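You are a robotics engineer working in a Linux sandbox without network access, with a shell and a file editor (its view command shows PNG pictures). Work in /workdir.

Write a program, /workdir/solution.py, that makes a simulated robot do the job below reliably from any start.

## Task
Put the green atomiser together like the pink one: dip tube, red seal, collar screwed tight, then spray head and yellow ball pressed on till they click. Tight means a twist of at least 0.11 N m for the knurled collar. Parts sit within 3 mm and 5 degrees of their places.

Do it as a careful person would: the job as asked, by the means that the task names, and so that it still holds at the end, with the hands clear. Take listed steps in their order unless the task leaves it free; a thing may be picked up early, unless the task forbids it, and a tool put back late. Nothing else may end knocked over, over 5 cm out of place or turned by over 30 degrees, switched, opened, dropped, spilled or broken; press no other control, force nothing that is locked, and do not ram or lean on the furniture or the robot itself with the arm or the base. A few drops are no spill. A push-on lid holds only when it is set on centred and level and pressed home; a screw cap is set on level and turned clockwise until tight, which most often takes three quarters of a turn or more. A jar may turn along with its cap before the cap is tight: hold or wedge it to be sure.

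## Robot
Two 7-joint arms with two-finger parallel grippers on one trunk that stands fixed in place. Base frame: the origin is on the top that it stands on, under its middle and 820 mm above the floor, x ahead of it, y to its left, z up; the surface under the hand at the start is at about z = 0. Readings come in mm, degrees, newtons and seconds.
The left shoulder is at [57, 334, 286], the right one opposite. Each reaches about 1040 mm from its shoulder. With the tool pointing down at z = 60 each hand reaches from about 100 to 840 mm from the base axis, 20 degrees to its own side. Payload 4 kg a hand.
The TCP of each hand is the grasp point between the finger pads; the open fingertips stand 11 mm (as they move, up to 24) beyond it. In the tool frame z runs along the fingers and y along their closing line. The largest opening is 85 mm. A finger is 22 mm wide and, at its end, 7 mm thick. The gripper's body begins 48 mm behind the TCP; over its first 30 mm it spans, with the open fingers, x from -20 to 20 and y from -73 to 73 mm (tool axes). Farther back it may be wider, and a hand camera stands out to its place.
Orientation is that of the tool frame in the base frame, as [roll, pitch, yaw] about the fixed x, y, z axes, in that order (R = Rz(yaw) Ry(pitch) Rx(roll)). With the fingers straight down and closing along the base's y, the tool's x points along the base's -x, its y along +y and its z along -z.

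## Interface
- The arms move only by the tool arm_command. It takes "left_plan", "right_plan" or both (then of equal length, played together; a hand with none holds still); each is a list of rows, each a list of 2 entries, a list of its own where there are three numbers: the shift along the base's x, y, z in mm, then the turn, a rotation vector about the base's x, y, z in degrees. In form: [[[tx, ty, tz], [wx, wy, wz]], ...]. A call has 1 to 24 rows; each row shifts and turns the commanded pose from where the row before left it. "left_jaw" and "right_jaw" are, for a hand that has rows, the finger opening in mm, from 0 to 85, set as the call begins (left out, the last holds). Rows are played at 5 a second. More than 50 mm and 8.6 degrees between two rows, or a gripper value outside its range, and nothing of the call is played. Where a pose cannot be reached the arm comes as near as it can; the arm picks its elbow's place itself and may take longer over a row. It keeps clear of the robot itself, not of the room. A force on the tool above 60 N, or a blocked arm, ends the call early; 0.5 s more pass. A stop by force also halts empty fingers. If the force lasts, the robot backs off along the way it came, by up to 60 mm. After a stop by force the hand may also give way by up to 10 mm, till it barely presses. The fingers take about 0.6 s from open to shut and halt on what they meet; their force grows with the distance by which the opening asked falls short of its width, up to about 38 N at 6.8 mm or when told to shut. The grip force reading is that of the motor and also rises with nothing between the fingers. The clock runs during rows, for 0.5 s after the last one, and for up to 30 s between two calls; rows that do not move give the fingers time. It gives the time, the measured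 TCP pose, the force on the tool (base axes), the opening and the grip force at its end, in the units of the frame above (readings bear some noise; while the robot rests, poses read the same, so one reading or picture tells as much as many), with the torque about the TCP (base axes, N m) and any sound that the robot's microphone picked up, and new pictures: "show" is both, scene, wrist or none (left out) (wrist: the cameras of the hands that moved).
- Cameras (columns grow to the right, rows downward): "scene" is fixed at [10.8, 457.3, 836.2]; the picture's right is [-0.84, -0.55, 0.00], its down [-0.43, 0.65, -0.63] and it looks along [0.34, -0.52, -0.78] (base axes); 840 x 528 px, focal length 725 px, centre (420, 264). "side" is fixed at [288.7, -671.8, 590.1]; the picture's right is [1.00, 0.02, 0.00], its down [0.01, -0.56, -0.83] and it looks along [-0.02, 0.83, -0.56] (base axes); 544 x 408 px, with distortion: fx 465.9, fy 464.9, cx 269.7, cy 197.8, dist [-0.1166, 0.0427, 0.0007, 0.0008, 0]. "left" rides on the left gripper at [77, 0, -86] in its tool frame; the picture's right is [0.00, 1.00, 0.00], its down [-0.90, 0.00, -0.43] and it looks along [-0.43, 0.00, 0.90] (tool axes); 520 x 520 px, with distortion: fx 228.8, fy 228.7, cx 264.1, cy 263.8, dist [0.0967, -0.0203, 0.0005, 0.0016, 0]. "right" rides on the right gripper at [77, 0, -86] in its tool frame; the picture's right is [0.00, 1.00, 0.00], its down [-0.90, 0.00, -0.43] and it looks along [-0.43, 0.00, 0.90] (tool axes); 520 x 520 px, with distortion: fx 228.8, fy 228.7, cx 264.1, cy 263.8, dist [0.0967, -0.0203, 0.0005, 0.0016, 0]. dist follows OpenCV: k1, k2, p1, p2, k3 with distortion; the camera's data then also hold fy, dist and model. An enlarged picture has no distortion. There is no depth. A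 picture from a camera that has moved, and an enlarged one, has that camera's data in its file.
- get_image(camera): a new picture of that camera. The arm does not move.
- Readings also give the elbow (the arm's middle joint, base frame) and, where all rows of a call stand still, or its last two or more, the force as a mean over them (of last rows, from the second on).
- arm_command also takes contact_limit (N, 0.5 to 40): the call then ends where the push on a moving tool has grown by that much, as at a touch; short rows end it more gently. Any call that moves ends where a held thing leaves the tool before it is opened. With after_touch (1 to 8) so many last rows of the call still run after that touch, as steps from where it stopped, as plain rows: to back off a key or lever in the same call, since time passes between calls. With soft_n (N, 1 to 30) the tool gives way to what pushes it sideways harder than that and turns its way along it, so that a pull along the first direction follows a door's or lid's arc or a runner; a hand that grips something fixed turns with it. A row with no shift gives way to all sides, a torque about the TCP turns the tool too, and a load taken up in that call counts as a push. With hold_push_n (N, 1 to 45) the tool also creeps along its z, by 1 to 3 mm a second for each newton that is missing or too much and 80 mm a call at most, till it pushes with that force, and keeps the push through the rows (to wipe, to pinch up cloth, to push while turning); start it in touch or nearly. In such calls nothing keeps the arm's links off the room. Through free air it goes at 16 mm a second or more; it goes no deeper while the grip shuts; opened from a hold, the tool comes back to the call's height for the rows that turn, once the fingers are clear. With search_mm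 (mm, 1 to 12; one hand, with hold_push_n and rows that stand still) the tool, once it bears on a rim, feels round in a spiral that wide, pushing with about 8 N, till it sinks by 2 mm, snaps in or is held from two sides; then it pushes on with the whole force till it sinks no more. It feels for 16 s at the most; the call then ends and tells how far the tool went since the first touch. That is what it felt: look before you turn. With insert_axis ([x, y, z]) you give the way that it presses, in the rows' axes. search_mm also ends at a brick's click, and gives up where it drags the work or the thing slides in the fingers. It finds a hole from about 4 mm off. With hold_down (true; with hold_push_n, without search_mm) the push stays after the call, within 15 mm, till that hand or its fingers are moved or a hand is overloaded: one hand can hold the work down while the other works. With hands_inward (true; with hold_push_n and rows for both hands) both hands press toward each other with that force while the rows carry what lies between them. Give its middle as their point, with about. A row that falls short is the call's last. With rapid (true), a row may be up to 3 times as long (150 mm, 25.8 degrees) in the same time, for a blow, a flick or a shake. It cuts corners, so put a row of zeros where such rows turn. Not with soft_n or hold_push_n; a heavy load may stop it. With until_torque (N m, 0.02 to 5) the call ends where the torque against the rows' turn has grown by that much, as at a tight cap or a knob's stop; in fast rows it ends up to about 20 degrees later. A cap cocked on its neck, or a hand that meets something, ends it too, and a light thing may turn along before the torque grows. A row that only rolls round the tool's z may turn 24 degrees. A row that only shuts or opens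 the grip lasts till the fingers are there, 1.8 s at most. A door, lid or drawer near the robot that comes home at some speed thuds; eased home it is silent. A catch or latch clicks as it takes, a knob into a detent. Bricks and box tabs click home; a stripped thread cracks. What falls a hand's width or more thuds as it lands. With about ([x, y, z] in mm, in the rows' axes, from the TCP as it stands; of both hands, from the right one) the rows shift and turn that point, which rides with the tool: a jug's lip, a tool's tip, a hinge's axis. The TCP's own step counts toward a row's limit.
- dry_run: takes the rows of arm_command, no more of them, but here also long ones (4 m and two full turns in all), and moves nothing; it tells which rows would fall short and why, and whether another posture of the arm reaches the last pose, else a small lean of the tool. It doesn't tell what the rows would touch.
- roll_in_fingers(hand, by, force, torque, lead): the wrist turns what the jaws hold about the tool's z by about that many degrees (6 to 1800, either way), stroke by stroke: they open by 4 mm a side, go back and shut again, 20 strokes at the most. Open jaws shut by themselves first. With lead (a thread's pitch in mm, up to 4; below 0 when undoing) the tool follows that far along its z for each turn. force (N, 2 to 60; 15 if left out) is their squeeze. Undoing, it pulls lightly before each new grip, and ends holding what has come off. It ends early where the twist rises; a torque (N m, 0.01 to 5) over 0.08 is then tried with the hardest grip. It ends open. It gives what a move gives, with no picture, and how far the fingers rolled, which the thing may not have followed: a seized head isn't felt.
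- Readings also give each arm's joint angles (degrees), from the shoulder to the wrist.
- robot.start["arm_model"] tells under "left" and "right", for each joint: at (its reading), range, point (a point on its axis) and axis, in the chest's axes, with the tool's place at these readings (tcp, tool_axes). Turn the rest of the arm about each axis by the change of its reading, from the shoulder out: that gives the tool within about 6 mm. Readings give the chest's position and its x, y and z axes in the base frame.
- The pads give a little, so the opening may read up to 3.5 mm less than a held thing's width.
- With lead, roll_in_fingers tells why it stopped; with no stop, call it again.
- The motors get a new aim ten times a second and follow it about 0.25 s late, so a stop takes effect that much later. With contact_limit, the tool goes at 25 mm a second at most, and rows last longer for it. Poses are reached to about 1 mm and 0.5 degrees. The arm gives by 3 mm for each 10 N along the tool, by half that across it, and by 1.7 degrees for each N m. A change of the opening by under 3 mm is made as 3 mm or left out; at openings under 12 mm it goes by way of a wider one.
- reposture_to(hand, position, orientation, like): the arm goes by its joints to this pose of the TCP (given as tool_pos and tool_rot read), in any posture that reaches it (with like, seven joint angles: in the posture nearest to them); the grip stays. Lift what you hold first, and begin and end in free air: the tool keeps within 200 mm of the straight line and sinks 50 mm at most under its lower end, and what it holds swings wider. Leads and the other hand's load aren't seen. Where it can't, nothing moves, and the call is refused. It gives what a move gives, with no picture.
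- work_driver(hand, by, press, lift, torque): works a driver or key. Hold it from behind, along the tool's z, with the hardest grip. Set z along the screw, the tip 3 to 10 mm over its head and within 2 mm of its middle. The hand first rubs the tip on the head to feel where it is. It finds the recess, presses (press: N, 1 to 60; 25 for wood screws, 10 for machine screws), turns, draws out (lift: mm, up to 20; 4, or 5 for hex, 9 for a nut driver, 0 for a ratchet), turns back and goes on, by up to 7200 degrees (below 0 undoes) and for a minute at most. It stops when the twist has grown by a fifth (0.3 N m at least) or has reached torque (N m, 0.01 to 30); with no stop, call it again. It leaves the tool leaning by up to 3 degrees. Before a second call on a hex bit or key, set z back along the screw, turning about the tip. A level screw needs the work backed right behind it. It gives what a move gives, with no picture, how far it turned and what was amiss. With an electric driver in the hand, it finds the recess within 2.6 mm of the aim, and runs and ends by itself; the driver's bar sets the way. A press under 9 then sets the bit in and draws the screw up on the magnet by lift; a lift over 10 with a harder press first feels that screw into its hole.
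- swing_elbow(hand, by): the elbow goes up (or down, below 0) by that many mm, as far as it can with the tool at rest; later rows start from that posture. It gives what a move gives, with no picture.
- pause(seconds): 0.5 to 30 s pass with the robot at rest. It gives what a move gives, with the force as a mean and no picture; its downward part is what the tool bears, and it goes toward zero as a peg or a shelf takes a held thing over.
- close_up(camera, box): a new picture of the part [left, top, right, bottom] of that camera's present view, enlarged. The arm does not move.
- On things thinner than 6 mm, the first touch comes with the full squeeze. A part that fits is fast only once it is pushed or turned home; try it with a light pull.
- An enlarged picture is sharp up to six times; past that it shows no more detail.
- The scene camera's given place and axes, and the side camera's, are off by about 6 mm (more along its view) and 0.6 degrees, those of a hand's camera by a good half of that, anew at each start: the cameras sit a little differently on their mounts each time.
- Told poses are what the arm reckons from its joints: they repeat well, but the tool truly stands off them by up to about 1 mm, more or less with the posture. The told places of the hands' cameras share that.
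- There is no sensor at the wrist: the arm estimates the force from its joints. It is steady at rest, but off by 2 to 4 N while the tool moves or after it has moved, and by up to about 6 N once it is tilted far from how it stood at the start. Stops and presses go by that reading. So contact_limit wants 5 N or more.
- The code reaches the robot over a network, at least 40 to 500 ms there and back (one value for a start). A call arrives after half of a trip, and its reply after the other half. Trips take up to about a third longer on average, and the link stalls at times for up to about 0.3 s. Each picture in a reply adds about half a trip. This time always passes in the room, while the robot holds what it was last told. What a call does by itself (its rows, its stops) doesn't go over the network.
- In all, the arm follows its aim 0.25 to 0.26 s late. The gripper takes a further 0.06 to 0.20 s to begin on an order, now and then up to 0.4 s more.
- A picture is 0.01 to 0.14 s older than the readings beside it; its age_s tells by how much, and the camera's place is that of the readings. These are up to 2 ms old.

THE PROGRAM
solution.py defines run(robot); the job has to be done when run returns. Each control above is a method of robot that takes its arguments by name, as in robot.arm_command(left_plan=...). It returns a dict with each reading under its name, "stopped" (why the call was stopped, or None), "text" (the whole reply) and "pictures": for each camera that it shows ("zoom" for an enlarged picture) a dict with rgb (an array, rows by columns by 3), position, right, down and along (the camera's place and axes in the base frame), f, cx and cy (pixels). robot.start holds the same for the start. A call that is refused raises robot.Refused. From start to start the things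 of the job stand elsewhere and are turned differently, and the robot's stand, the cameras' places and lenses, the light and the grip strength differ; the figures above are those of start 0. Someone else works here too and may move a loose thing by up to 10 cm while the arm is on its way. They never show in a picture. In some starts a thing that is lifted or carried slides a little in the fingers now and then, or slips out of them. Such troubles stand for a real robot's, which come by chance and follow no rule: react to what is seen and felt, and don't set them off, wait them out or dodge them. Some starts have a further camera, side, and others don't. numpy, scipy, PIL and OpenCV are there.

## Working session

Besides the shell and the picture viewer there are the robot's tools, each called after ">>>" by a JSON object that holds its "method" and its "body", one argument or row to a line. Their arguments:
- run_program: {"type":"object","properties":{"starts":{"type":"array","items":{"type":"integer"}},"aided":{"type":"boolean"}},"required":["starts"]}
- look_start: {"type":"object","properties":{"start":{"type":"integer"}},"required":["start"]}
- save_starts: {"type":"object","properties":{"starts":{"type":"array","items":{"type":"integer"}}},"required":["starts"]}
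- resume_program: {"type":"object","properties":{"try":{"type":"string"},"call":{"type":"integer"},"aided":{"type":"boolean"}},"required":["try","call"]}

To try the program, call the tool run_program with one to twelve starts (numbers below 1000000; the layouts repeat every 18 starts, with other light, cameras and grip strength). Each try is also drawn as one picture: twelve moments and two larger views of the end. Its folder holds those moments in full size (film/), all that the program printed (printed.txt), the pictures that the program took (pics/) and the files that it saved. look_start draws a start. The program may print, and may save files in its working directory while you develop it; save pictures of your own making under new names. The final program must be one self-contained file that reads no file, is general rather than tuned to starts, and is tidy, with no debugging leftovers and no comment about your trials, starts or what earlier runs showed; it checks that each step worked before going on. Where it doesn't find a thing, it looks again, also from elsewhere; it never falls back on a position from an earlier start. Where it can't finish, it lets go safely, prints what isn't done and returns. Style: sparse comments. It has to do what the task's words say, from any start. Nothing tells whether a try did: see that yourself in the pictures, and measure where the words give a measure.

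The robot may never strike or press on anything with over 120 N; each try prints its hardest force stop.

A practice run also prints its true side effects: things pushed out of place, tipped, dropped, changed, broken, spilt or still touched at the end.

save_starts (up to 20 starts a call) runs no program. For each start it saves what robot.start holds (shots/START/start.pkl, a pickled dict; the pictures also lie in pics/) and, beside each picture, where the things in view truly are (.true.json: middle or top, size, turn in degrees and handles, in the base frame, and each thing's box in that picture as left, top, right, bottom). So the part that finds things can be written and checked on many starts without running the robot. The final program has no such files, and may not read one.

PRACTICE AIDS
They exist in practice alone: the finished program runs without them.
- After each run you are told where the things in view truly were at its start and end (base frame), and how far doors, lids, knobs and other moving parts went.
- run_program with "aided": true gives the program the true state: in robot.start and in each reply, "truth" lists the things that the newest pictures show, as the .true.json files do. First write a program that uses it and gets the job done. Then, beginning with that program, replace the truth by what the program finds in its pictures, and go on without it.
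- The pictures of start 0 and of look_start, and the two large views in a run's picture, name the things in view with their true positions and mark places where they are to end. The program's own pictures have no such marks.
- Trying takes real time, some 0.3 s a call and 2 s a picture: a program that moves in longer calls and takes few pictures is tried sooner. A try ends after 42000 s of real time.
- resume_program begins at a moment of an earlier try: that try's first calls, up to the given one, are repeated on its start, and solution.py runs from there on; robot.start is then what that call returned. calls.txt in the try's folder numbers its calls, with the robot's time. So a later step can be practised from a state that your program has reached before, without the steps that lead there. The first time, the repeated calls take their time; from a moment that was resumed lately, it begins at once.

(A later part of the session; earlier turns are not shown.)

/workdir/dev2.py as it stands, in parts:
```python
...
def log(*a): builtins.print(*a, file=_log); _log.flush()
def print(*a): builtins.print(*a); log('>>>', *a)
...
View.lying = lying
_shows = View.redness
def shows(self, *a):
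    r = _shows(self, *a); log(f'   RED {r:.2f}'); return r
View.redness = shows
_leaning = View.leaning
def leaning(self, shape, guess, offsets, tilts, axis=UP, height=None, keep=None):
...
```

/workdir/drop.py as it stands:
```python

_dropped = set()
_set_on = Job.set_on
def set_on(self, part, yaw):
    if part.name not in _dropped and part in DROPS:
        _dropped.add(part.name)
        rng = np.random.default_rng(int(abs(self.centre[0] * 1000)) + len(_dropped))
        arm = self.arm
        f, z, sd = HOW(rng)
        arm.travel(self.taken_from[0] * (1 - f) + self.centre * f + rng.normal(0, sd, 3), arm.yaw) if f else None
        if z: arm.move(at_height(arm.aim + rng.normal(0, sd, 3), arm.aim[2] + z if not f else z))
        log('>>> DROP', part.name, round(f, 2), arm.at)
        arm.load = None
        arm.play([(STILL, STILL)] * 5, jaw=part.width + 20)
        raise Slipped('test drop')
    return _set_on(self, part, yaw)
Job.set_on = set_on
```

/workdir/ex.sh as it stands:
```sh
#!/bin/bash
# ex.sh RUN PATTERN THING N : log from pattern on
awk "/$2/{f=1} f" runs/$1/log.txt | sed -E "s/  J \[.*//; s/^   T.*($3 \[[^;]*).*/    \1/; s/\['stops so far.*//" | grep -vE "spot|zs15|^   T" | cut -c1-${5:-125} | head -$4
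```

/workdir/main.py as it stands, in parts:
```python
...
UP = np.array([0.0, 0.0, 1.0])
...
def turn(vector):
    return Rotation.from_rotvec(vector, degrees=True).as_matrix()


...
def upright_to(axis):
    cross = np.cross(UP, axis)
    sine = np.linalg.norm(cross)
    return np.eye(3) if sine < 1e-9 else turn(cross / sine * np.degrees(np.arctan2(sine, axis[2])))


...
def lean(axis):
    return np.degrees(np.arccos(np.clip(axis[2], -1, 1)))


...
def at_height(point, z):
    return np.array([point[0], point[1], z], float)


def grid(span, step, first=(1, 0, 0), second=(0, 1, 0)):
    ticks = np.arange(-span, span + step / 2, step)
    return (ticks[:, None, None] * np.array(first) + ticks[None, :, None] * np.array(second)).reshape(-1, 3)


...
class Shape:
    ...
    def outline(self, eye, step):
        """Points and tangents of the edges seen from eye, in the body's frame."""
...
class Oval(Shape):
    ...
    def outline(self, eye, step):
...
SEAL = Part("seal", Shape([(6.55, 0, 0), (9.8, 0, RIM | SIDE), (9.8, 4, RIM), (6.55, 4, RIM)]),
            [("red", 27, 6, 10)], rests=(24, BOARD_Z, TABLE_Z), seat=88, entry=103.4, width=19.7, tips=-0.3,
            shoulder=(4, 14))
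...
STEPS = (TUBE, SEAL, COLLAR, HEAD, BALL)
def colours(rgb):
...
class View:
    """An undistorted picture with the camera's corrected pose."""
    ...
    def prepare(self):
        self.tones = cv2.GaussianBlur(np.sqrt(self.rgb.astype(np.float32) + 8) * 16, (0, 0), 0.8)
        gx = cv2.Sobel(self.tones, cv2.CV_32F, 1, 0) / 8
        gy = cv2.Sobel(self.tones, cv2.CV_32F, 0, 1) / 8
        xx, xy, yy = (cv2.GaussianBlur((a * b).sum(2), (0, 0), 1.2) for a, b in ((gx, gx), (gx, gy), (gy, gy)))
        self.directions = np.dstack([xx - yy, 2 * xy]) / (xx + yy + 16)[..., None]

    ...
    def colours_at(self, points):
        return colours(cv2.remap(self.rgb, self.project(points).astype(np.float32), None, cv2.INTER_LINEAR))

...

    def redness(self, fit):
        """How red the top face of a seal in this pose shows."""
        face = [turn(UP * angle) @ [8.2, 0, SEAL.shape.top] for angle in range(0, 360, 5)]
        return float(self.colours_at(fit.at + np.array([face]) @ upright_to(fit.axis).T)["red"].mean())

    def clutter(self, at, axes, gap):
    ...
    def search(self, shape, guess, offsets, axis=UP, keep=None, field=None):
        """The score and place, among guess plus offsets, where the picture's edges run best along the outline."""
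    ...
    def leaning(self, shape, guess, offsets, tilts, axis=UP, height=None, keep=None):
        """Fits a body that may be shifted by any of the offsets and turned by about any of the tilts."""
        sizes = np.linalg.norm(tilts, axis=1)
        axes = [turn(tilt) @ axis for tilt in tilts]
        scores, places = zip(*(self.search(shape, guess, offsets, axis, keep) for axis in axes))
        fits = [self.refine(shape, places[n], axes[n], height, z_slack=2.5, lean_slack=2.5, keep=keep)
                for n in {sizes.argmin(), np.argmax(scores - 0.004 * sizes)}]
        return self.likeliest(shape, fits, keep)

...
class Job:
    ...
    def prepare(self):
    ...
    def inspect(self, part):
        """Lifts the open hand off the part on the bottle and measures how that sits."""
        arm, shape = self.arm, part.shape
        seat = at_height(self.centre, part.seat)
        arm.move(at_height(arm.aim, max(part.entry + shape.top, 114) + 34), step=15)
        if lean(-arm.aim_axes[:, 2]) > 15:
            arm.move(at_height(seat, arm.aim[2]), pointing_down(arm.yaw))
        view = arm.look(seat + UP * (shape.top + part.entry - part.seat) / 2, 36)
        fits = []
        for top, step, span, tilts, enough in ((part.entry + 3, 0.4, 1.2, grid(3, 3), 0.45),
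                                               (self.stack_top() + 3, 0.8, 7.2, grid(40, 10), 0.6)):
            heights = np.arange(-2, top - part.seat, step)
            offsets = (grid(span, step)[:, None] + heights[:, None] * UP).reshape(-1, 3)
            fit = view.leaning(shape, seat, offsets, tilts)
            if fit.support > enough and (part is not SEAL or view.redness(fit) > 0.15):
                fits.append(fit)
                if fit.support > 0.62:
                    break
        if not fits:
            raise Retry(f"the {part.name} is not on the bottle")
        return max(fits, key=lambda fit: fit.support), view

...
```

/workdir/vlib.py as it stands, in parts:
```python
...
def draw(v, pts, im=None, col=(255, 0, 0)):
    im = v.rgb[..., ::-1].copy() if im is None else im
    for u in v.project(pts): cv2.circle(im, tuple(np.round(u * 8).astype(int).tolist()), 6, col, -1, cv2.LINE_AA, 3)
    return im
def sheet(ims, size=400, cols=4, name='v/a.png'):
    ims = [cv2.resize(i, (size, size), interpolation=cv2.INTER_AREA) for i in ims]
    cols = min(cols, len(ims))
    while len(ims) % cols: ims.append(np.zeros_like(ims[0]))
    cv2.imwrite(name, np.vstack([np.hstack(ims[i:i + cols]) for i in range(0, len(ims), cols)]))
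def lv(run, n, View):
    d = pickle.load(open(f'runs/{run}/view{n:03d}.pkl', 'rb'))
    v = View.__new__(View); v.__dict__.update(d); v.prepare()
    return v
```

```bash
cd /workdir && python3 sm.py '048*' | grep -v -E "^ M|dip:" | cut -c1-900
```

```text
## 048_start1 ['#167', '268s']
  seal: .99 rg19.1 thud@0 <Starting over: the seal slipped out of the fingers.> .94 <OFF [ 1.84 -1.83  0.  ]> .04 <Starting over: the seal is no longer where it was.> .92 .75 {stopped in row 5 (right hand): the held thing left the tool; the commanded pose is now the} <Starting over: the seal slipped out of the fingers.> z100.5 l-3,3 .37 z101.2 l-1,27 .70 z100.6 l-1,26 .71 push_ z101.1 l-1,2 .74 z87.6 l0,-0 .62
   T p tube [319,-4,72] y-84 t0; k seal [318,-3,90] y75 t180; collar [234,259,21] y-84 t0; y head [317,-89,26] y-84 t0; e ball [282,-167,36] y-84 t0; bottle [319,-3,49] y-84 t0
## 048_start10 ['#164', '235s']
  seal: .98 rg19.7 <DROP seal 0.73 [313.9   8.8 214.7]> thud@-1 <Starting over: test drop.> .97 <OFF [0.95 2.42 0.  ]> .07 <Starting over: the seal is no longer where it was.> .97 .98 {stopped in row 6 (right hand): the held thing left the tool; the commanded pose is now the} <Starting over: the seal slipped out of the fingers.> z98.0 l-0,-0 .33 z99.5 l1,23 .91 z100.2 l0,24 .93 push_ z101.2 l0,-0 .94 z87.3 l0,0 .75
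   T p tube [303,-70,72] y-86 t0; k seal [303,-70,90] y-106 t0; collar [269,203,21] y-95 t0; y head [285,-154,26] y-95 t0; e ball [235,-224,36] y-95 t0; bottle [303,-70,49] y-95 t0
## 048_start11 ['#155', '272s']
  seal: .99 rg19.7 <DROP seal 0.51 [273.2 118.7 215.3]> thud@1 <Starting over: test drop.> .98 <OFF [-1.6   2.05  0.  ]> .99 T137.9 push_ z100.2 l-0,0 .33 z101.8 l-2,-21 .90 <Starting over: the seal sits askew.> z100.2 l-0,0 .34 z101.5 l-2,-21 .93 z101.6 l-3,-21 .91 push_ z101.8 l-2,-3 .94 {stopped in row 1 (right hand): the held thing left the tool; the commanded pose is now the} z88.2 l-0,0 .73
   T p tube [273,-24,72] y-86 t0; k seal [273,-25,90] y-81 t0; collar [195,241,21] y-85 t0; y head [269,-109,26] y-85 t0; e ball [232,-186,36] y-85 t0; bottle [273,-23,49] y-85 t0
## 048_start3 ['#153', '238s']
  seal: .98 rg19.2 <DROP seal 0.61 [320.8  75.6 215.9]> thud@1 <Starting over: test drop.> .97 <OFF [1.41 2.18 0.  ]> .98 T138.2 push_ z100.2 l-0,0 .39 z101.5 l-3,-21 .94 <Starting over: the seal sits askew.> z100.6 l-0,0 .39 z101.3 l-3,-21 .93 z101.3 l-4,-21 .90 push_ z101.7 l-2,-2 .94 z87.3 l0,0 .77
   T p tube [321,-36,72] y-82 t0; k seal [321,-37,90] y-86 t0; collar [236,227,21] y-84 t0; y head [320,-121,26] y-84 t0; e ball [285,-199,36] y-84 t0; bottle [321,-35,49] y-84 t0
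## 048_start9 ['#205', '375s']
  seal: .97 rg19.5 <DROP seal 0.66 [303.6 109.9 214.4]> thud@-2 <Starting over: test drop.> .97 <OFF [ 1.16 -2.33  0.  ]> .99 T137.8 push_ z85.6 l0,0 .28 z87.6 l-0,0 .53 <Starting over: the seal is not on the bottle.> z84.7 l-3,0 .32 z90.6 l-0,0 .52 .99 .85 T128.1 push_ z100.8 l-3,-3 .55 z101.0 l-11,-12 .76 {stopped in row 1 (left hand): the held thing left the tool; the commanded pose is now the } z95.1 l-3,3 .28 z97.8 l-31,12 .87 <Starting over: the seal sits askew.> z99.0 l-4,3 .54 z98.7 l-29,11 .90 z99.3 l-31,12 .85 push_ z101.0 l-5,3 .89 z87.9 l1,0 .72
   T p tube [315,11,72] y-79 t0; k seal [314,11,90] y103 t0; collar [205,264,21] y-78 t0; y head [322,-74,26] y-78 t0; e ball [294,-155,36] y-78 t0; bottle [315,11,49] y-78 t0
```

```bash
cd /workdir && cat > how3.py <<'EOF'
DROPS = STEPS
def HOW(rng):
    low = {1: 178, 2: 145, 3: 147, 4: 147, 5: 180}[len(_dropped)]
    return 1.0, low + (215 - low) * rng.uniform() ** 2, 1.0
EOF
cat main.py dev2.py drop.py how3.py > solution.py
```

```text
(no output)
```

>>> {"method": "run_program", "body": {
  "starts": [12,13,14,15,16],
  "aided": true
}}

```text
start 12: the program ran to its end; ended at 481 s after 288 calls; force stops 0; side effects: none; picture: runs/049_start12/film.png
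truly, at the start (base frame, mm): dip tube middle [387.0, 108.0, 56.0], turned -96.0 degrees; neck seal middle [370.0, 185.0, 26.0], turned -96.0 degrees; knurled collar middle [283.0, 170.0, 21.0], turned -96.0 degrees; spray head middle [288.0, -188.0, 26.0], turned -96.0 degrees; squeeze ball middle [237.0, -256.0, 36.0], turned -96.0 degrees; toothbrush charger plug middle [643.0, -287.0, 260.0], turned -96.0 degrees; curling wand plug middle [633.0, -377.0, 260.0], turned -96.0 degrees; ring box middle [574.0, -301.0, 497.0], turned -95.0 degrees; nail lamp button middle [539.0, -200.0, 109.0], slid to -0.0 (shut 0.0, open 3.0); ring box lid middle [573.0, -301.0, 519.0], turned to -0.0 degrees (shut 0.0, open 115.0); nail lamp plug middle [665.0, -88.0, 260.0], turned -96.0 degrees; toothbrush charger cord middle [630.0, -272.0, 85.0]; nail lamp middle [525.0, -144.0, 53.0], turned -96.0 degrees; finished pink atomiser middle [341.0, -264.0, 92.0], turned -96.0 degrees; curling wand cord middle [516.0, -370.0, 49.0]; wax warmer plug middle [687.0, 110.0, 260.0], turned -96.0 degrees
truly, at the end (base frame, mm): dip tube middle [314.0, -117.0, 77.0], turned -147.0 degrees; neck seal middle [316.0, -122.0, 95.0], turned -130.0 degrees; knurled collar middle [316.0, -122.0, 98.0], turned -103.0 degrees; spray head middle [288.0, -188.0, 26.0], turned -96.0 degrees; squeeze ball middle [237.0, -256.0, 36.0], turned -96.0 degrees; lavender oil bottle pump middle [336.0, -621.0, 157.0], slid to -0.0 (shut 0.0, open 14.0); lavender oil bottle middle [343.0, -622.0, 67.0], turned -96.0 degrees; oil diffuser lid middle [478.0, -621.0, 108.0], turned to -0.0 degrees (shut 0.0, open 100.0); curling wand switch middle [244.0, -425.0, 44.0], turned to -0.0 degrees (shut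 0.0, open 50.0); curling wand middle [238.0, -525.0, 18.0], turned -96.0 degrees; diffuser button middle [407.0, -613.0, 21.0], slid to -0.0 (shut 0.0, open 3.0); rechargeable cell middle [348.0, -437.0, 8.0], turned -76.0 degrees; hot roller middle [420.0, 411.0, 30.0], turned 84.0 degrees; sprung minus contact middle [471.0, -460.0, 24.0], slid to -0.0 (shut 0.0, open 4.0); oil diffuser middle [475.0, -621.0, 45.0], turned -96.0 degrees; hair dryer switch middle [407.0, 355.0, 48.0], turned to -0.0 degrees (shut 0.0, open 50.0)
truly, parts that move: nail lamp button slides from 0 (shut) to 3 (open) mm: -0 at the start, -0 to -0 on the way, -0 at the end; ring box lid turns from 0 (shut) to 115 (open) degrees: -0 at the start, -0 to -0 on the way, -0 at the end; hair dryer switch turns from 0 (shut) to 50 (open) degrees: -0 at the start, -0 to -0 on the way, -0 at the end; ultrasonic cleaner lid turns from 0 (shut) to 100 (open) degrees: -0 at the start, -0 to -0 on the way, -0 at the end; cleaner start button slides from 0 (shut) to 3 (open) mm: -0 at the start, -0 to -0 on the way, -0 at the end; oil diffuser lid turns from 0 (shut) to 100 (open) degrees: -0 at the start, -0 to -0 on the way, -0 at the end; diffuser button slides from 0 (shut) to 3 (open) mm: -0 at the start, -0 to -0 on the way, -0 at the end; sprung minus contact slides from 0 (shut) to 4 (open) mm: -0 at the start, -0 to -0 on the way, -0 at the end
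Starting over: test drop.
Starting over: test drop.
Starting over: the seal sits askew.
Starting over: test drop.
Stopped: the bottle was not found. Not done: collar, spray head, ball.

start 13: the program ran to its end; ended at 235 s after 139 calls; force stops 0; side effects: none; picture: runs/049_start13/film.png
truly, at the start (base frame, mm): dip tube middle [333.0, 211.0, 56.0], turned -84.0 degrees; neck seal middle [299.0, 283.0, 26.0], turned -84.0 degrees; knurled collar middle [218.0, 249.0, 21.0], turned -84.0 degrees; spray head middle [301.0, -99.0, 26.0], turned -84.0 degrees; squeeze ball middle [265.0, -177.0, 36.0], turned -84.0 degrees; roller heater lid middle [474.0, 428.0, 102.0], turned to -0.0 degrees (shut 0.0, open 95.0); nail lamp button middle [549.0, -57.0, 109.0], slid to -0.0 (shut 0.0, open 3.0); wax warmer cord middle [609.0, 288.0, 83.0]; roller heater plug middle [599.0, 508.0, 260.0], turned -84.0 degrees; green atomiser bottle middle [302.0, -14.0, 49.0], turned -84.0 degrees; finished pink atomiser middle [369.0, -162.0, 92.0], turned -84.0 degrees; roller heater switch middle [413.0, 346.0, 28.0], turned to -0.0 degrees (shut 0.0, open 50.0); wax heat dial middle [402.0, 194.0, 40.0], turned to 0.0 degrees (shut 0.0, open 140.0); wax warmer middle [490.0, 203.0, 38.0], turned -84.0 degrees; roller heater middle [474.0, 428.0, 35.0], turned -84.0 degrees; nail lamp middle [523.0, -4.0, 53.0], turned -84.0 degrees
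truly, at the end (base frame, mm): dip tube middle [302.0, -14.0, 72.0], turned -55.0 degrees; neck seal middle [304.0, -12.0, 109.0], turned -73.0 degrees; knurled collar middle [218.0, 249.0, 21.0], turned -84.0 degrees; spray head middle [301.0, -99.0, 26.0], turned -84.0 degrees; squeeze ball middle [265.0, -177.0, 36.0], turned -84.0 degrees; lavender oil bottle pump middle [442.0, -511.0, 157.0], slid to -0.0 (shut 0.0, open 14.0); ultrasonic cleaner lid middle [428.0, 670.0, 99.0], turned to -0.0 degrees (shut 0.0, open 100.0); hair dryer switch middle [298.0, 457.0, 48.0], turned to -0.0 degrees (shut 0.0, open 50.0); lavender oil bottle middle [448.0, -510.0, 67.0], turned -84.0 degrees; hot roller middle [299.0, 514.0, 30.0], turned 96.0 degrees; roller heater lid middle [474.0, 428.0, 102.0], turned to -0.0 degrees (shut 0.0, open 95.0); cleaner start button middle [362.0, 612.0, 25.0], slid to -0.0 (shut 0.0, open 3.0); hair dryer plug middle [590.0, 587.0, 260.0], turned -84.0 degrees; roller heater plug middle [599.0, 508.0, 260.0], turned -84.0 degrees; hair dryer middle [284.0, 422.0, 36.0], turned -84.0 degrees; hair dryer cord middle [505.0, 579.0, 56.0]
truly, parts that move: roller heater lid turns from 0 (shut) to 95 (open) degrees: -0 at the start, -0 to -0 on the way, -0 at the end; nail lamp button slides from 0 (shut) to 3 (open) mm: -0 at the start, -0 to -0 on the way, -0 at the end; roller heater switch turns from 0 (shut) to 50 (open) degrees: -0 at the start, -0 to -0 on the way, -0 at the end; wax heat dial turns from 0 (shut) to 140 (open) degrees: 0 at the start, 0 to 0 on the way, 0 at the end; hair dryer switch turns from 0 (shut) to 50 (open) degrees: -0 at the start, -0 to -0 on the way, -0 at the end; make-up lamp switch turns from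 0 (shut) to 50 (open) degrees: 50 at the start, 50 to 50 on the way, 50 at the end; ultrasonic cleaner lid turns from 0 (shut) to 100 (open) degrees: -0 at the start, -0 to -0 on the way, -0 at the end; cleaner start button slides from 0 (shut) to 3 (open) mm: -0 at the start, -0 to -0 on the way, -0 at the end
Starting over: test drop.
Starting over: test drop.
Stopped: the seal was not found. Not done: seal, collar, spray head, ball.

start 14: the program ran to its end; ended at 238 s after 135 calls; force stops 0; side effects: none; picture: runs/049_start14/film.png
truly, at the start (base frame, mm): dip tube middle [367.0, 153.0, 56.0], turned -91.0 degrees; neck seal middle [343.0, 228.0, 26.0], turned -91.0 degrees; knurled collar middle [258.0, 205.0, 21.0], turned -91.0 degrees; spray head middle [295.0, -151.0, 26.0], turned -91.0 degrees; squeeze ball middle [250.0, -223.0, 36.0], turned -91.0 degrees; nail lamp button middle [547.0, -140.0, 109.0], slid to -0.0 (shut 0.0, open 3.0); nail lamp plug middle [662.0, -17.0, 260.0], turned -91.0 degrees; toothbrush charger plug middle [658.0, -217.0, 260.0], turned -91.0 degrees; nail lamp middle [528.0, -85.0, 53.0], turned -91.0 degrees; wax warmer plug middle [665.0, 183.0, 260.0], turned -91.0 degrees; finished pink atomiser middle [355.0, -222.0, 92.0], turned -91.0 degrees; green atomiser bottle middle [308.0, -66.0, 49.0], turned -91.0 degrees; curling wand plug middle [656.0, -307.0, 260.0], turned -91.0 degrees; toothbrush charger cord middle [643.0, -204.0, 85.0]; nail lamp cord middle [647.0, -9.0, 81.0]; curling wand cord middle [539.0, -312.0, 49.0]
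truly, at the end (base frame, mm): dip tube middle [308.0, -66.0, 72.0], turned -121.0 degrees; neck seal middle [309.0, -66.0, 103.0], turned -92.0 degrees; knurled collar middle [258.0, 205.0, 21.0], turned -91.0 degrees; spray head middle [295.0, -151.0, 26.0], turned -91.0 degrees; squeeze ball middle [250.0, -224.0, 36.0], turned -91.0 degrees; lavender oil bottle pump middle [383.0, -577.0, 157.0], slid to -0.0 (shut 0.0, open 14.0); lavender oil bottle middle [389.0, -577.0, 67.0], turned -91.0 degrees; oil diffuser lid middle [524.0, -565.0, 108.0], turned to -0.0 degrees (shut 0.0, open 100.0); hot roller middle [372.0, 458.0, 30.0], turned 89.0 degrees; ultrasonic cleaner lid middle [521.0, 595.0, 99.0], turned to -0.0 degrees (shut 0.0, open 100.0); hair dryer switch middle [364.0, 401.0, 48.0], turned to -0.0 degrees (shut 0.0, open 50.0); cleaner start button middle [448.0, 547.0, 25.0], slid to -0.0 (shut 0.0, open 3.0); curling wand middle [276.0, -490.0, 18.0], turned -91.0 degrees; curling wand switch middle [272.0, -390.0, 44.0], turned to -0.0 degrees (shut 0.0, open 50.0); diffuser button middle [452.0, -564.0, 21.0], slid to -0.0 (shut 0.0, open 3.0); hair dryer middle [346.0, 368.0, 36.0], turned -91.0 degrees
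truly, parts that move: nail lamp button slides from 0 (shut) to 3 (open) mm: -0 at the start, -0 to -0 on the way, -0 at the end; ultrasonic cleaner lid turns from 0 (shut) to 100 (open) degrees: -0 at the start, -0 to -0 on the way, -0 at the end; hair dryer switch turns from 0 (shut) to 50 (open) degrees: -0 at the start, -0 to -0 on the way, -0 at the end; cleaner start button slides from 0 (shut) to 3 (open) mm: -0 at the start, -0 to -0 on the way, -0 at the end; lavender oil bottle pump slides from 0 (shut) to 14 (open) mm: -0 at the start, -0 to -0 on the way, -0 at the end; oil diffuser lid turns from 0 (shut) to 100 (open) degrees: -0 at the start, -0 to -0 on the way, -0 at the end; curling wand switch turns from 0 (shut) to 50 (open) degrees: -0 at the start, -0 to -0 on the way, -0 at the end; wax heat dial turns from 0 (shut) to 140 (open) degrees: 0 at the start, 0 to 0 on the way, 0 at the end
Starting over: test drop.
Starting over: test drop.
Stopped: the seal was not found. Not done: seal, collar, spray head, ball.

start 15: the program ran to its end; ended at 231 s after 134 calls; force stops 0; side effects: none; picture: runs/049_start15/film.png
truly, at the start (base frame, mm): dip tube middle [381.0, 83.0, 56.0], turned -100.0 degrees; neck seal middle [369.0, 161.0, 26.0], turned -100.0 degrees; knurled collar middle [281.0, 151.0, 21.0], turned -100.0 degrees; spray head middle [264.0, -206.0, 26.0], turned -100.0 degrees; squeeze ball middle [208.0, -271.0, 36.0], turned -100.0 degrees; ring box middle [541.0, -337.0, 497.0], turned -98.0 degrees; ring box lid middle [540.0, -337.0, 519.0], turned to -0.0 degrees (shut 0.0, open 115.0); wax warmer plug middle [680.0, 66.0, 260.0], turned -100.0 degrees; toothbrush charger plug middle [611.0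, -328.0, 260.0], turned -100.0 degrees; wax heat dial middle [443.0, 47.0, 40.0], turned to 0.0 degrees (shut 0.0, open 140.0); wax warmer middle [530.0, 32.0, 38.0], turned -100.0 degrees; roller heater lid middle [578.0, 252.0, 102.0], turned to -0.0 degrees (shut 0.0, open 95.0); nail lamp button middle [513.0, -234.0, 109.0], slid to -0.0 (shut 0.0, open 3.0); curling wand plug middle [596.0, -416.0, 260.0], turned -100.0 degrees; roller heater switch middle [496.0, 190.0, 28.0], turned to -0.0 degrees (shut 0.0, open 50.0); nail lamp plug middle [646.0, -131.0, 260.0], turned -100.0 degrees
truly, at the end (base frame, mm): dip tube middle [288.0, -124.0, 72.0], turned -38.0 degrees; neck seal middle [290.0, -123.0, 102.0], turned -100.0 degrees; knurled collar middle [281.0, 151.0, 21.0], turned -100.0 degrees; spray head middle [264.0, -206.0, 26.0], turned -100.0 degrees; squeeze ball middle [208.0, -271.0, 36.0], turned -100.0 degrees; lavender oil bottle pump middle [284.0, -641.0, 157.0], slid to -0.0 (shut 0.0, open 14.0); oil diffuser lid middle [425.0, -650.0, 108.0], turned to -0.0 degrees (shut 0.0, open 100.0); lavender oil bottle middle [290.0, -642.0, 67.0], turned -100.0 degrees; oil diffuser plug middle [561.0, -613.0, 260.0], turned -100.0 degrees; battery charger plug middle [585.0, -480.0, 260.0], turned -100.0 degrees; diffuser button middle [354.0, -638.0, 21.0], slid to -0.0 (shut 0.0, open 3.0); sprung minus contact middle [428.0, -489.0, 24.0], slid to -0.0 (shut 0.0, open 4.0); rechargeable cell middle [307.0, -458.0, 8.0], turned -80.0 degrees; curling wand switch middle [204.0, -439.0, 44.0], turned to -0.0 degrees (shut 0.0, open 50.0); oil diffuser middle [422.0, -650.0, 45.0], turned -100.0 degrees; battery charger middle [441.0, -491.0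, 14.0], turned -100.0 degrees
truly, parts that move: ring box lid turns from 0 (shut) to 115 (open) degrees: -0 at the start, -0 to -0 on the way, -0 at the end; wax heat dial turns from 0 (shut) to 140 (open) degrees: 0 at the start, 0 to 0 on the way, 0 at the end; roller heater lid turns from 0 (shut) to 95 (open) degrees: -0 at the start, -0 to -0 on the way, -0 at the end; nail lamp button slides from 0 (shut) to 3 (open) mm: -0 at the start, -0 to -0 on the way, -0 at the end; roller heater switch turns from 0 (shut) to 50 (open) degrees: -0 at the start, -0 to -0 on the way, -0 at the end; hair dryer switch turns from 0 (shut) to 50 (open) degrees: -0 at the start, -0 to -0 on the way, -0 at the end; cleaner start button slides from 0 (shut) to 3 (open) mm: -0 at the start, -0 to -0 on the way, -0 at the end; ultrasonic cleaner lid turns from 0 (shut) to 100 (open) degrees: -0 at the start, -0 to -0 on the way, -0 at the end
Starting over: test drop.
Starting over: test drop.
Stopped: the seal was not found. Not done: seal, collar, spray head, ball.

start 16: the program ran to its end; ended at 354 s after 236 calls; force stops 0; side effects: green cell was pushed out of place; picture: runs/049_start16/film.png
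truly, at the start (base frame, mm): dip tube middle [336.0, 197.0, 56.0], turned -86.0 degrees; neck seal middle [306.0, 270.0, 26.0], turned -86.0 degrees; knurled collar middle [223.0, 239.0, 21.0], turned -86.0 degrees; spray head middle [293.0, -112.0, 26.0], turned -86.0 degrees; squeeze ball middle [254.0, -188.0, 36.0], turned -86.0 degrees; wax warmer plug middle [631.0, 253.0, 260.0], turned -86.0 degrees; roller heater lid middle [486.0, 408.0, 102.0], turned to -0.0 degrees (shut 0.0, open 95.0); nail lamp button middle [542.0, -79.0, 109.0], slid to -0.0 (shut 0.0, open 3.0); wax warmer cord middle [616.0, 263.0, 83.0]; nail lamp plug middle [645.0, 54.0, 260.0], turned -86.0 degrees; green atomiser bottle middle [297.0, -26.0, 49.0], turned -86.0 degrees; roller heater switch middle [422.0, 329.0, 28.0], turned to -0.0 degrees (shut 0.0, open 50.0); finished pink atomiser middle [358.0, -177.0, 92.0], turned -86.0 degrees; wax heat dial middle [405.0, 177.0, 40.0], turned to 0.0 degrees (shut 0.0, open 140.0); wax warmer middle [493.0, 183.0, 38.0], turned -86.0 degrees; ring box middle [593.0, -171.0, 497.0], turned -84.0 degrees
truly, at the end (base frame, mm): dip tube middle [297.0, -27.0, 72.0], turned -76.0 degrees; neck seal middle [297.0, -27.0, 90.0], turned -89.0 degrees; knurled collar middle [297.0, -26.0, 92.0], turned -75.0 degrees; spray head middle [292.0, -112.0, 26.0], turned -86.0 degrees; squeeze ball middle [254.0, -188.0, 36.0], turned -86.0 degrees; lavender oil bottle pump middle [418.0, -529.0, 157.0], slid to -0.0 (shut 0.0, open 14.0); lavender oil bottle middle [424.0, -529.0, 67.0], turned -86.0 degrees; ultrasonic cleaner lid middle [450.0, 651.0, 99.0], turned to -0.0 degrees (shut 0.0, open 100.0); hair dryer switch middle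 [311.0, 444.0, 48.0], turned to -0.0 degrees (shut 0.0, open 50.0); hot roller middle [314.0, 501.0, 30.0], turned 94.0 degrees; cleaner start button middle [382.0, 596.0, 25.0], slid to -0.0 (shut 0.0, open 3.0); roller heater lid middle [486.0, 408.0, 102.0], turned to -0.0 degrees (shut 0.0, open 95.0); hair dryer middle [296.0, 410.0, 36.0], turned -86.0 degrees; oil diffuser lid middle [557.0, -504.0, 108.0], turned to -0.0 degrees (shut 0.0, open 100.0); curling wand middle [303.0, -452.0, 18.0], turned -86.0 degrees; ultrasonic cleaner middle [446.0, 651.0, 48.0], turned -86.0 degrees
truly, parts that move: roller heater lid turns from 0 (shut) to 95 (open) degrees: -0 at the start, -0 to -0 on the way, -0 at the end; nail lamp button slides from 0 (shut) to 3 (open) mm: -0 at the start, -0 to -0 on the way, -0 at the end; roller heater switch turns from 0 (shut) to 50 (open) degrees: -0 at the start, -0 to -0 on the way, -0 at the end; wax heat dial turns from 0 (shut) to 140 (open) degrees: 0 at the start, 0 to 0 on the way, 0 at the end; hair dryer switch turns from 0 (shut) to 50 (open) degrees: -0 at the start, -0 to -0 on the way, -0 at the end; ultrasonic cleaner lid turns from 0 (shut) to 100 (open) degrees: -0 at the start, -0 to -0 on the way, -0 at the end; cleaner start button slides from 0 (shut) to 3 (open) mm: -0 at the start, -0 to -0 on the way, -0 at the end; oil diffuser lid turns from 0 (shut) to 100 (open) degrees: -0 at the start, -0 to -0 on the way, -0 at the end
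Starting over: test drop.
Starting over: test drop.
Starting over: test drop.
Stopped: the bottle was not found. Not done: collar, spray head, ball.
```

```bash
cd /workdir && python3 sm.py '049*' | grep -v -E "^ M" | sed 's/<Starting over: test drop.>//g; s/Starting over: //g' | cut -c1-700
```

```text
## 049_start12 ['#288', '481s']
  dip: .79 rg11.9 <DROP dip tube 1.0 [ 308.3 -103.7  199.2]>  z85.5 l-1,0 .71
  dip: .70 rg11.9 set_o .98 H(0.1,-0.1,28.8 l-0,1 .82) T114.9 drop_ z85.9 l-1,0 .72 .98
  seal: .96 rg19.2 <DROP seal 1.0 [ 308.  -105.6  194. ]>  z101.6 l-6,-3 .73 push_ z101.7 l-6,-3 .76 {stopped in row 1 (right hand): the held thing left the tool; the commanded pose is now the} z94.7 l0,0 .22 z97.9 l-0,-32 .76 <the seal sits askew.> z94.8 l-0,-3 .25 z97.9 l-0,-32 .77 z98.9 l-0,-33 .94 push_ z100.4 l0,-3 .86 z87.6 l0,-0 .62 .89
  coll: .89 rg29.7 <DROP collar 1.0 [ 309.7 -104.8  161.3]>  z83.5 l-0,-0 .93
  coll: .85 rg30.0 set_o .06 .16 .16 .12 .16 .15 .13 .13 .13 .13 .13 .13 .13 .14 .19 .23 .18 <Stopped: the bottle was not found. Not done: collar, spray head, ball.> T122.0
   T p tube [314,263,175] y-6 t0; k seal [315,263,193] y12 t0; collar [314,262,196] y28 t0; y head [288,-188,26] y-96 t0; e ball [237,-256,36] y-96 t0; bottle [314,262,152] y33 t0
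## 049_start13 ['#139', '235s']
  dip: .80 rg12.0 <DROP dip tube 1.0 [304.2 -12.2 190. ]>  z86.2 l0,-0 .70
  dip: .68 rg11.6 set_o .00 H(-0.7,-0.1,29.5 l1,-0 .66) drop_ z85.7 l-0,-0 .67 .99
  seal: .98 rg19.2 <DROP seal 1.0 [305.9 -10.3 151.9]>  z85.0 l-3,-3 .50 z86.4 l-1,-0 .45 .19 .19 .10 .31 .09 .32 <Stopped: the seal was not found. Not done: seal, collar, spray head, ball.>
   T p tube [302,-14,72] y-55 t0; k seal [304,-12,109] y-73 t54; collar [218,249,21] y-84 t0; y head [301,-99,26] y-84 t0; e ball [265,-177,36] y-84 t0; bottle [302,-14,49] y-84 t0
## 049_start14 ['#135', '238s']
  dip: .79 rg12.0 <DROP dip tube 1.0 [310.6 -65.7 180.4]>  z86.5 l-1,0 .73
  dip: .69 rg12.0 set_o .98 H(-0.7,0.0,28.2 l1,-1 .75) drop_ z86.1 l-0,0 .74 .98
  seal: .99 rg19.6 <DROP seal 1.0 [308.5 -66.  146.2]>  z100.2 l0,0 .38 z96.9 l12,2 .38 .31 .23 .15 .40 .28 .35 .23 <Stopped: the seal was not found. Not done: seal, collar, spray head, ball.>
   T p tube [308,-66,72] y-121 t0; k seal [309,-66,103] y-92 t17; collar [258,205,21] y-91 t0; y head [295,-151,26] y-91 t0; e ball [250,-224,36] y-91 t0; bottle [308,-66,49] y-91 t0
## 049_start15 ['#134', '231s']
  dip: .70 rg11.5 <DROP dip tube 1.0 [ 285.3 -121.7  204.3]>  z85.8 l-1,0 .67
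  dip: .67 rg12.0 set_o .98 H(-0.7,-0.3,28.6 l1,-0 .78) drop_ z86.3 l0,0 .63 .98
  seal: .96 rg19.1 <DROP seal 1.0 [ 289.4 -124.1  172.3]>  z86.4 l-3,-1 .37 z86.8 l0,-0 .43 .34 .31 .24 .22 .20 .32 <Stopped: the seal was not found. Not done: seal, collar, spray head, ball.>
   T p tube [288,-124,72] y-38 t0; k seal [290,-123,102] y-100 t36; collar [281,151,21] y-100 t0; y head [264,-206,26] y-100 t0; e ball [208,-271,36] y-100 t0; bottle [289,-124,49] y-100 t0
## 049_start16 ['#236', '353s']
  dip: .85 rg12.0 <DROP dip tube 1.0 [297.  -25.5 183.9]>  z85.5 l-0,0 .82
  dip: .84 rg12.0 set_o .98 H(-0.1,-0.1,29.0 l0,0 .77) drop_ z85.6 l-0,0 .80 .99
  seal: .99 rg19.6 <DROP seal 1.0 [295.5 -26.9 144.5]>  z100.2 l-3,-3 .54 z99.7 l-19,-18 .94 z99.8 l-19,-17 .90 push_ z99.6 l-1,-4 .95 z88.1 l0,0 .79 .87
  coll: .89 rg28.8 <DROP collar 1.0 [294.3 -25.1 149.2]>  z83.2 l-0,0 .92
  coll: .91 rg29.1 set_o .10 .17 .14 .17 .19 .16 .23 .16 .16 .16 .25 .17 .16 .17 .16 .15 .17 <Stopped: the bottle was not found. Not done: collar, spray head, ball.> T121.2
   T p tube [361,199,176] y-46 t0; k seal [361,198,194] y-58 t0; collar [361,199,196] y-47 t0; y head [292,-112,26] y-86 t0; e ball [254,-188,36] y-86 t0; bottle [361,199,153] y-53 t0
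```

```bash
cd /workdir && for s in 13 14 15; do ./ex.sh 049_start$s "DROP seal" "k seal" 9 130; done; cat sheet.py vlib.py
```

```text
>>> DROP seal 1.0 [305.9 -10.3 151.9]
#104 155s r  {'jaw': 39.7} [305.7, -10.4, 151.9] y0 F [2, 1, 0] gap 40.1   
>>> Starting over: test drop.
#105 156s r   [305.8, -11.0, 215.1] y0 F [1, 2, -1] gap 40.1   
#106 157s r  {'jaw': 33.7} [301.8, -11.0, 215.3] y0 F [2, 2, -1] gap 34.0   
#107 159s r   [302.0, -10.9, 148.4] y0 F [1, 1, -1] gap 34.0   
    k seal [304, -12, 109] y-73 t54
   fit v25 seal [300.86 -12.88  84.95] tool [ 1.04 -1.86 63.46] lean [-3.4 -3.4] sup 0.50 zs2.5
   RED 0.00
>>> DROP seal 1.0 [308.5 -66.  146.2]
#103 172s r  {'jaw': 39.7} [309.3, -65.6, 146.9] y-0 F [0, 1, 0] gap 40.5   
>>> Starting over: test drop.
#104 174s r   [308.9, -66.0, 216.8] y-1 F [0, 1, 1] gap 40.5   
#105 175s r  {'jaw': 33.7} [308.7, -67.6, 216.3] y-1 F [-1, 2, 2] gap 34.0   
#106 177s r   [307.8, -67.5, 149.4] y-0 F [0, 1, 0] gap 34.4   
    k seal [309, -66, 103] y-92 t17
   fit v27 seal [308.96 -65.65 100.15] tool [-1.32  1.86 49.24] lean [0.2 0.2] sup 0.38 zs2.5
   fit v27 seal [311.38 -65.43  96.87] tool [-3.75  2.11 52.52] lean [11.8  1.8] sup 0.38 zs2.5
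>>> DROP seal 1.0 [ 289.4 -124.1  172.3]
#104 168s r  {'jaw': 39.7} [289.3, -124.0, 173.0] y0 F [0, -1, 1] gap 39.9   
>>> Starting over: test drop.
#105 170s r   [289.2, -123.6, 215.7] y0 F [0, 0, 0] gap 39.9   
#106 171s r  {'jaw': 33.7} [289.6, -122.6, 215.1] y0 F [1, -1, 0] gap 34.0   
#107 173s r   [289.9, -122.8, 148.6] y0 F [-1, 0, 2] gap 34.0   
    k seal [290, -123, 102] y-100 t36
   fit v26 seal [ 286.78 -123.97   86.38] tool [ 2.91 -1.27 62.23] lean [-3.  -0.7] sup 0.37 zs2.5
   fit v26 seal [ 286.04 -123.99   86.82] tool [ 3.65 -1.28 61.79] lean [ 0.1 -0.4] sup 0.43 zs2.5
import sys,glob,cv2,numpy as np
d=glob.glob(f'runs/{sys.argv[1]}*')[0]
a=sys.argv[2:]; size=400; cols=5
if a and a[0].startswith('s'): size=int(a[0][1:]); cols=max(1,1600//size); a=a[1:]
fs=[f'{d}/fit{int(n):03d}.jpg' for n in a] if a else sorted(glob.glob(d+'/fit*.jpg'))
ims=[cv2.resize(cv2.imread(f),(size,size),interpolation=cv2.INTER_AREA) for f in fs]
cols=min(cols,len(ims))
while len(ims)%cols: ims.append(np.zeros_like(ims[0]))
cv2.imwrite('v/a.png',np.vstack([np.hstack(ims[i:i+cols]) for i in range(0,len(ims),cols)]))
import pickle, glob, numpy as np, cv2
def loadview(run, n, View):
    d = pickle.load(open(glob.glob(f'runs/{run:03d}*')[0] + f'/view{n:03d}.pkl', 'rb'))
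    v = View.__new__(View); v.__dict__.update(d)
    v.tones = cv2.GaussianBlur(np.sqrt(v.rgb.astype(np.float32) + 8) * 16, (0, 0), 0.8)
    return v
def draw(v, pts, im=None, col=(255, 0, 0)):
    im = v.rgb[..., ::-1].copy() if im is None else im
    for u in v.project(pts): cv2.circle(im, tuple(np.round(u * 8).astype(int).tolist()), 6, col, -1, cv2.LINE_AA, 3)
    return im
def sheet(ims, size=400, cols=4, name='v/a.png'):
    ims = [cv2.resize(i, (size, size), interpolation=cv2.INTER_AREA) for i in ims]
    cols = min(cols, len(ims))
    while len(ims) % cols: ims.append(np.zeros_like(ims[0]))
    cv2.imwrite(name, np.vstack([np.hstack(ims[i:i + cols]) for i in range(0, len(ims), cols)]))
def lv(run, n, View):
    d = pickle.load(open(f'runs/{run}/view{n:03d}.pkl', 'rb'))
    v = View.__new__(View); v.__dict__.update(d); v.prepare()
    return v
```

```bash
cd /workdir && python3 -c "
from vlib import *
sheet([cv2.imread(f'runs/049_start{s}/fit{n:03d}.jpg') for s,n in ((13,25),(14,27),(15,26))], 420)"
```

```text
(no output)
```

View /workdir/v/a.png

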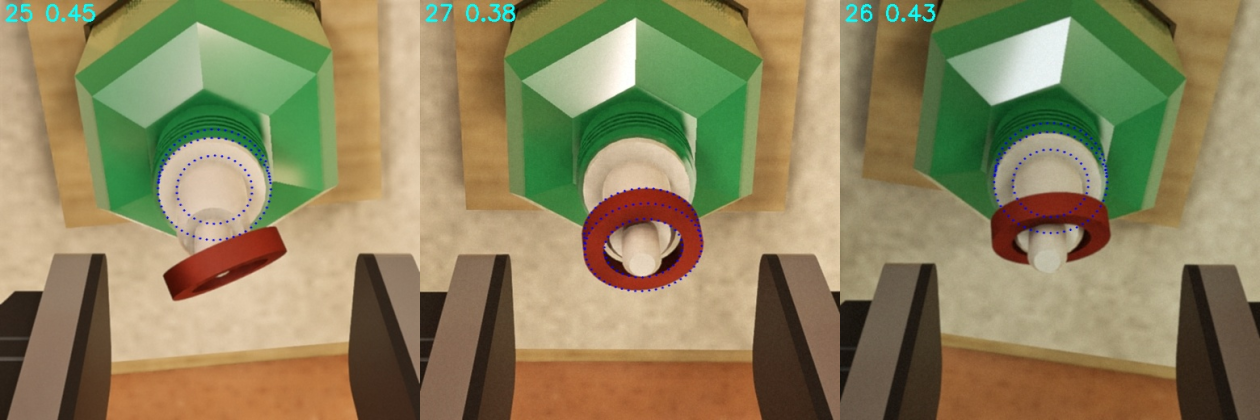

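```bash
cd /workdir && python3 - <<'EOF'
s = open('main.py').read()
def rep(a, b, n=1):
    global s
    assert s.count(a) == n, (a, s.count(a))
    s = s.replace(a, b)
rep('''    def redness(self, fit):
        """How red the top face of a seal in this pose shows."""
        face = [turn(UP * angle) @ [8.2, 0, SEAL.shape.top] for angle in range(0, 360, 5)]
        return float(self.colours_at(fit.at + np.array([face]) @ upright_to(fit.axis).T)["red"].mean())
''', '''    def isolate(self, colour):
        """Blanks out all that is not of this colour."""
        share = colours(cv2.GaussianBlur(self.rgb, (0, 0), 1))[colour][..., None]
        self.rgb = self.rgb * share + 200 * (1 - share)
        self.prepare()
''')
rep('''for n in {sizes.argmin(), np.argmax(scores - 0.004 * sizes)}]''', '''for n in {sizes.argmin(), *np.argsort(0.004 * sizes - scores)[:1 + len(tilts) // 20]}]''')
rep('''        fits = []
        for top, step''', '''        if part is SEAL:
            view.isolate("red")
        fits = []
        for top, step''')
rep('''            if fit.support > enough and (part is not SEAL or view.redness(fit) > 0.15):''', '''            if fit.support > enough:''')
rep('grid(40, 10)', 'grid(50, 10)')
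open('main.py', 'w').write(s)
EOF
python3 - <<'EOF'
s=open('/workdir/dev2.py').read()
a=s.index('_shows = View.redness'); b=s.index('_leaning = View.leaning')
open('/workdir/dev2.py','w').write(s[:a]+s[b:])
EOF
cat > t51.py <<'EOF'
import re, glob, sys, time
from multiprocessing import Pool
from main import *
from vlib import lv, draw, sheet
cv2.setNumThreads(1)
cases = []
for d in sorted(glob.glob('runs/04[6-9]*')):
    L = open(d + '/log.txt').read().split('\n'); T = None; seen = set()
    for i, l in enumerate(L):
        if l.startswith('   T'): T = l
        m = re.match(r'   fit v(\d+) seal .*zs2.5', l)
        if m and m[1] not in seen:
            seen.add(m[1])
            if "'cl'" in L[i-2]: continue
            s = re.search(r'k seal (\[.*?\]) y\S+ t(\d+)', T); b = re.search(r'p tube (\[.*?\])', T)
            cases.append((d[5:], int(m[1]), eval(b[1]), (eval(s[1]), int(s[2])) if s else None))
def one(c):
    run, n, b, s = c
    view = lv(run, n, View); part = SEAL; shape = part.shape
    seat = at_height(view.point, part.seat); view.isolate('red'); out = []; t = time.time()
    for top, step, span, tilts in ((part.entry + 3, 0.4, 1.2, grid(3, 3)), (113.8 + 3, 0.8, 7.2, grid(50, 10))):
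        heights = np.arange(-2, top - part.seat, step)
        offsets = (grid(span, step)[:, None] + heights[:, None] * UP).reshape(-1, 3)
        fit = view.leaning(shape, seat, offsets, tilts)
        out.append(f'{(fit.at + 2 * fit.axis).round(0)} t{lean(fit.axis):.0f} {fit.support:.2f}')
        if fit.support > 0.62: break
    view.rgb = view.rgb.astype(np.uint8)
    return f'{run} {n} {s} | ' + ' | '.join(out) + f' {time.time()-t:.0f}s', draw(view, view.outline(shape, fit.at, fit.axis, 1.2)[0])
with Pool(4) as p: R = p.map(one, cases)
for r, _ in R: print(r)
import pickle; pickle.dump(R, open('v/t51.pkl', 'wb'))
EOF
nproc; python3 t51.py
```

```text
2
046_start0 26 ([301, -86, 90], 0) | [302. -87.  89.] t0 0.72 1s
046_start2 23 ([305, 16, 90], 0) | [306.  16.  89.] t1 0.67 0s
046_start5 23 ([234, -40, 90], 0) | [234. -39.  88.] t1 0.68 0s
046_start7 24 ([290, -103, 90], 0) | [ 291. -103.   89.] t1 0.70 0s
047_start0 41 ([301, -86, 104], 0) | [301. -86. 104.] t0 0.88 0s
047_start0 42 ([302, -86, 90], 0) | [303. -86.  89.] t0 0.76 0s
047_start5 37 ([232, -39, 103], 19) | [232. -39. 101.] t5 0.54 | [232. -39. 101.] t21 0.84 29s
047_start5 38 ([232, -39, 103], 19) | [232. -38. 101.] t5 0.52 | [232. -39. 100.] t21 0.83 30s
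047_start5 39 ([232, -38, 90], 0) | [233. -38.  88.] t1 0.69 1s
047_start6 73 ([293, -26, 104], 0) | [294. -27. 103.] t0 0.95 0s
047_start6 74 ([293, -26, 90], 0) | [294. -26.  89.] t1 0.70 0s
047_start7 42 ([291, -103, 104], 2) | [ 292. -103.  103.] t1 0.95 0s
047_start7 43 ([291, -103, 90], 0) | [ 292. -103.   89.] t1 0.71 0s
047_start9 38 ([314, 11, 102], 30) | [314.  11. 101.] t4 0.47 | [314.  11. 100.] t29 0.87 29s
047_start9 39 ([314, 11, 102], 30) | [314.  11. 101.] t4 0.47 | [314.  11. 100.] t29 0.88 30s
047_start9 40 ([313, 11, 101], 36) | [314.  12.  97.] t0 0.21 | [313.  11. 100.] t37 0.73 30s
047_start9 41 ([315, 11, 101], 36) | [313.  10. 103.] t0 0.25 | [314.  11. 101.] t38 0.75 29s
048_start1 29 ([319, -2, 103], 153) | [320.  -2. 101.] t4 0.33 | [319.  -2. 102.] t28 0.63 30s
048_start1 31 ([318, -3, 104], 176) | [319.  -2. 102.] t2 0.70 1s
048_start1 32 ([318, -3, 90], 180) | [319.  -2.  88.] t0 0.65 1s
048_start10 31 ([302, -69, 103], 25) | [302. -69. 100.] t3 0.34 | [302. -69. 100.] t23 0.84 29s
048_start10 33 ([303, -70, 104], 0) | [302. -70. 102.] t0 0.85 0s
048_start10 34 ([303, -70, 90], 0) | [302. -70.  88.] t1 0.69 0s
048_start11 25 ([273, -25, 103], 22) | [274. -24. 102.] t0 0.32 | [273. -24. 103.] t21 0.89 30s
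048_start11 26 ([273, -25, 103], 22) | [274. -24. 101.] t4 0.34 | [273. -24. 103.] t21 0.91 31s
048_start11 28 ([273, -24, 104], 5) | [273. -23. 103.] t4 0.79 1s
048_start11 29 ([273, -25, 90], 0) | [273. -24.  89.] t0 0.69 1s
048_start3 25 ([321, -36, 103], 22) | [322. -36. 102.] t4 0.37 | [322. -36. 103.] t21 0.91 31s
048_start3 26 ([321, -36, 103], 22) | [322. -36. 102.] t0 0.36 | [322. -36. 103.] t21 0.90 30s
048_start3 28 ([321, -36, 104], 4) | [321. -36. 103.] t4 0.81 1s
048_start3 29 ([321, -37, 90], 0) | [321. -35.  88.] t0 0.71 0s
048_start9 26 ([343, -59, 14], 1) | [313.  13. 103.] t0 0.00 | [321.  19. 118.] t10 0.01 30s
048_start9 27 ([343, -59, 14], 0) | [313.  10.  88.] t0 0.00 | [323.  19. 118.] t14 0.01 31s
048_start9 32 ([313, 11, 103], 21) | [313.  11. 102.] t5 0.49 | [313.  12. 102.] t31 0.77 30s
048_start9 33 ([314, 12, 101], 37) | [315.  13.  97.] t3 0.23 | [314.  13.  99.] t35 0.84 22s
048_start9 34 ([314, 12, 101], 37) | [314.  12. 100.] t4 0.52 | [314.  12. 100.] t40 0.82 22s
048_start9 36 ([314, 11, 104], 7) | [314.  11. 102.] t4 0.65 1s
048_start9 37 ([314, 11, 90], 0) | [314.  11.  89.] t0 0.67 0s
049_start12 32 ([308, -105, 103], 11) | [ 308. -105.  103.] t5 0.67 1s
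049_start12 33 ([308, -105, 103], 11) | [ 308. -105.  103.] t6 0.68 1s
049_start12 34 ([308, -106, 101], 36) | [ 310. -106.   97.] t3 0.23 | [ 308. -106.  101.] t37 0.76 31s
049_start12 35 ([308, -106, 101], 36) | [ 310. -106.   96.] t4 0.23 | [ 308. -106.  101.] t37 0.78 24s
049_start12 37 ([308, -105, 103], 4) | [ 308. -106.  102.] t3 0.83 0s
049_start12 38 ([309, -104, 90], 0) | [ 309. -105.   88.] t0 0.60 | [ 309. -105.   89.] t0 0.61 22s
049_start13 25 ([304, -12, 109], 54) | [301. -13. 108.] t0 0.09 | [305. -11. 107.] t53 0.71 25s
049_start14 27 ([309, -66, 103], 17) | [309. -66. 101.] t1 0.30 | [309. -66. 103.] t18 0.78 22s
049_start15 26 ([290, -123, 102], 36) | [ 290. -124.  103.] t0 0.18 | [ 292. -124.   97.] t35 0.61 15s
049_start16 25 ([297, -26, 102], 27) | [298. -26. 100.] t5 0.50 | [297. -26. 101.] t28 0.89 15s
049_start16 27 ([297, -27, 102], 4) | [297. -27. 101.] t4 0.91 1s
049_start16 28 ([297, -27, 90], 0) | [297. -27.  88.] t0 0.76 0s
```

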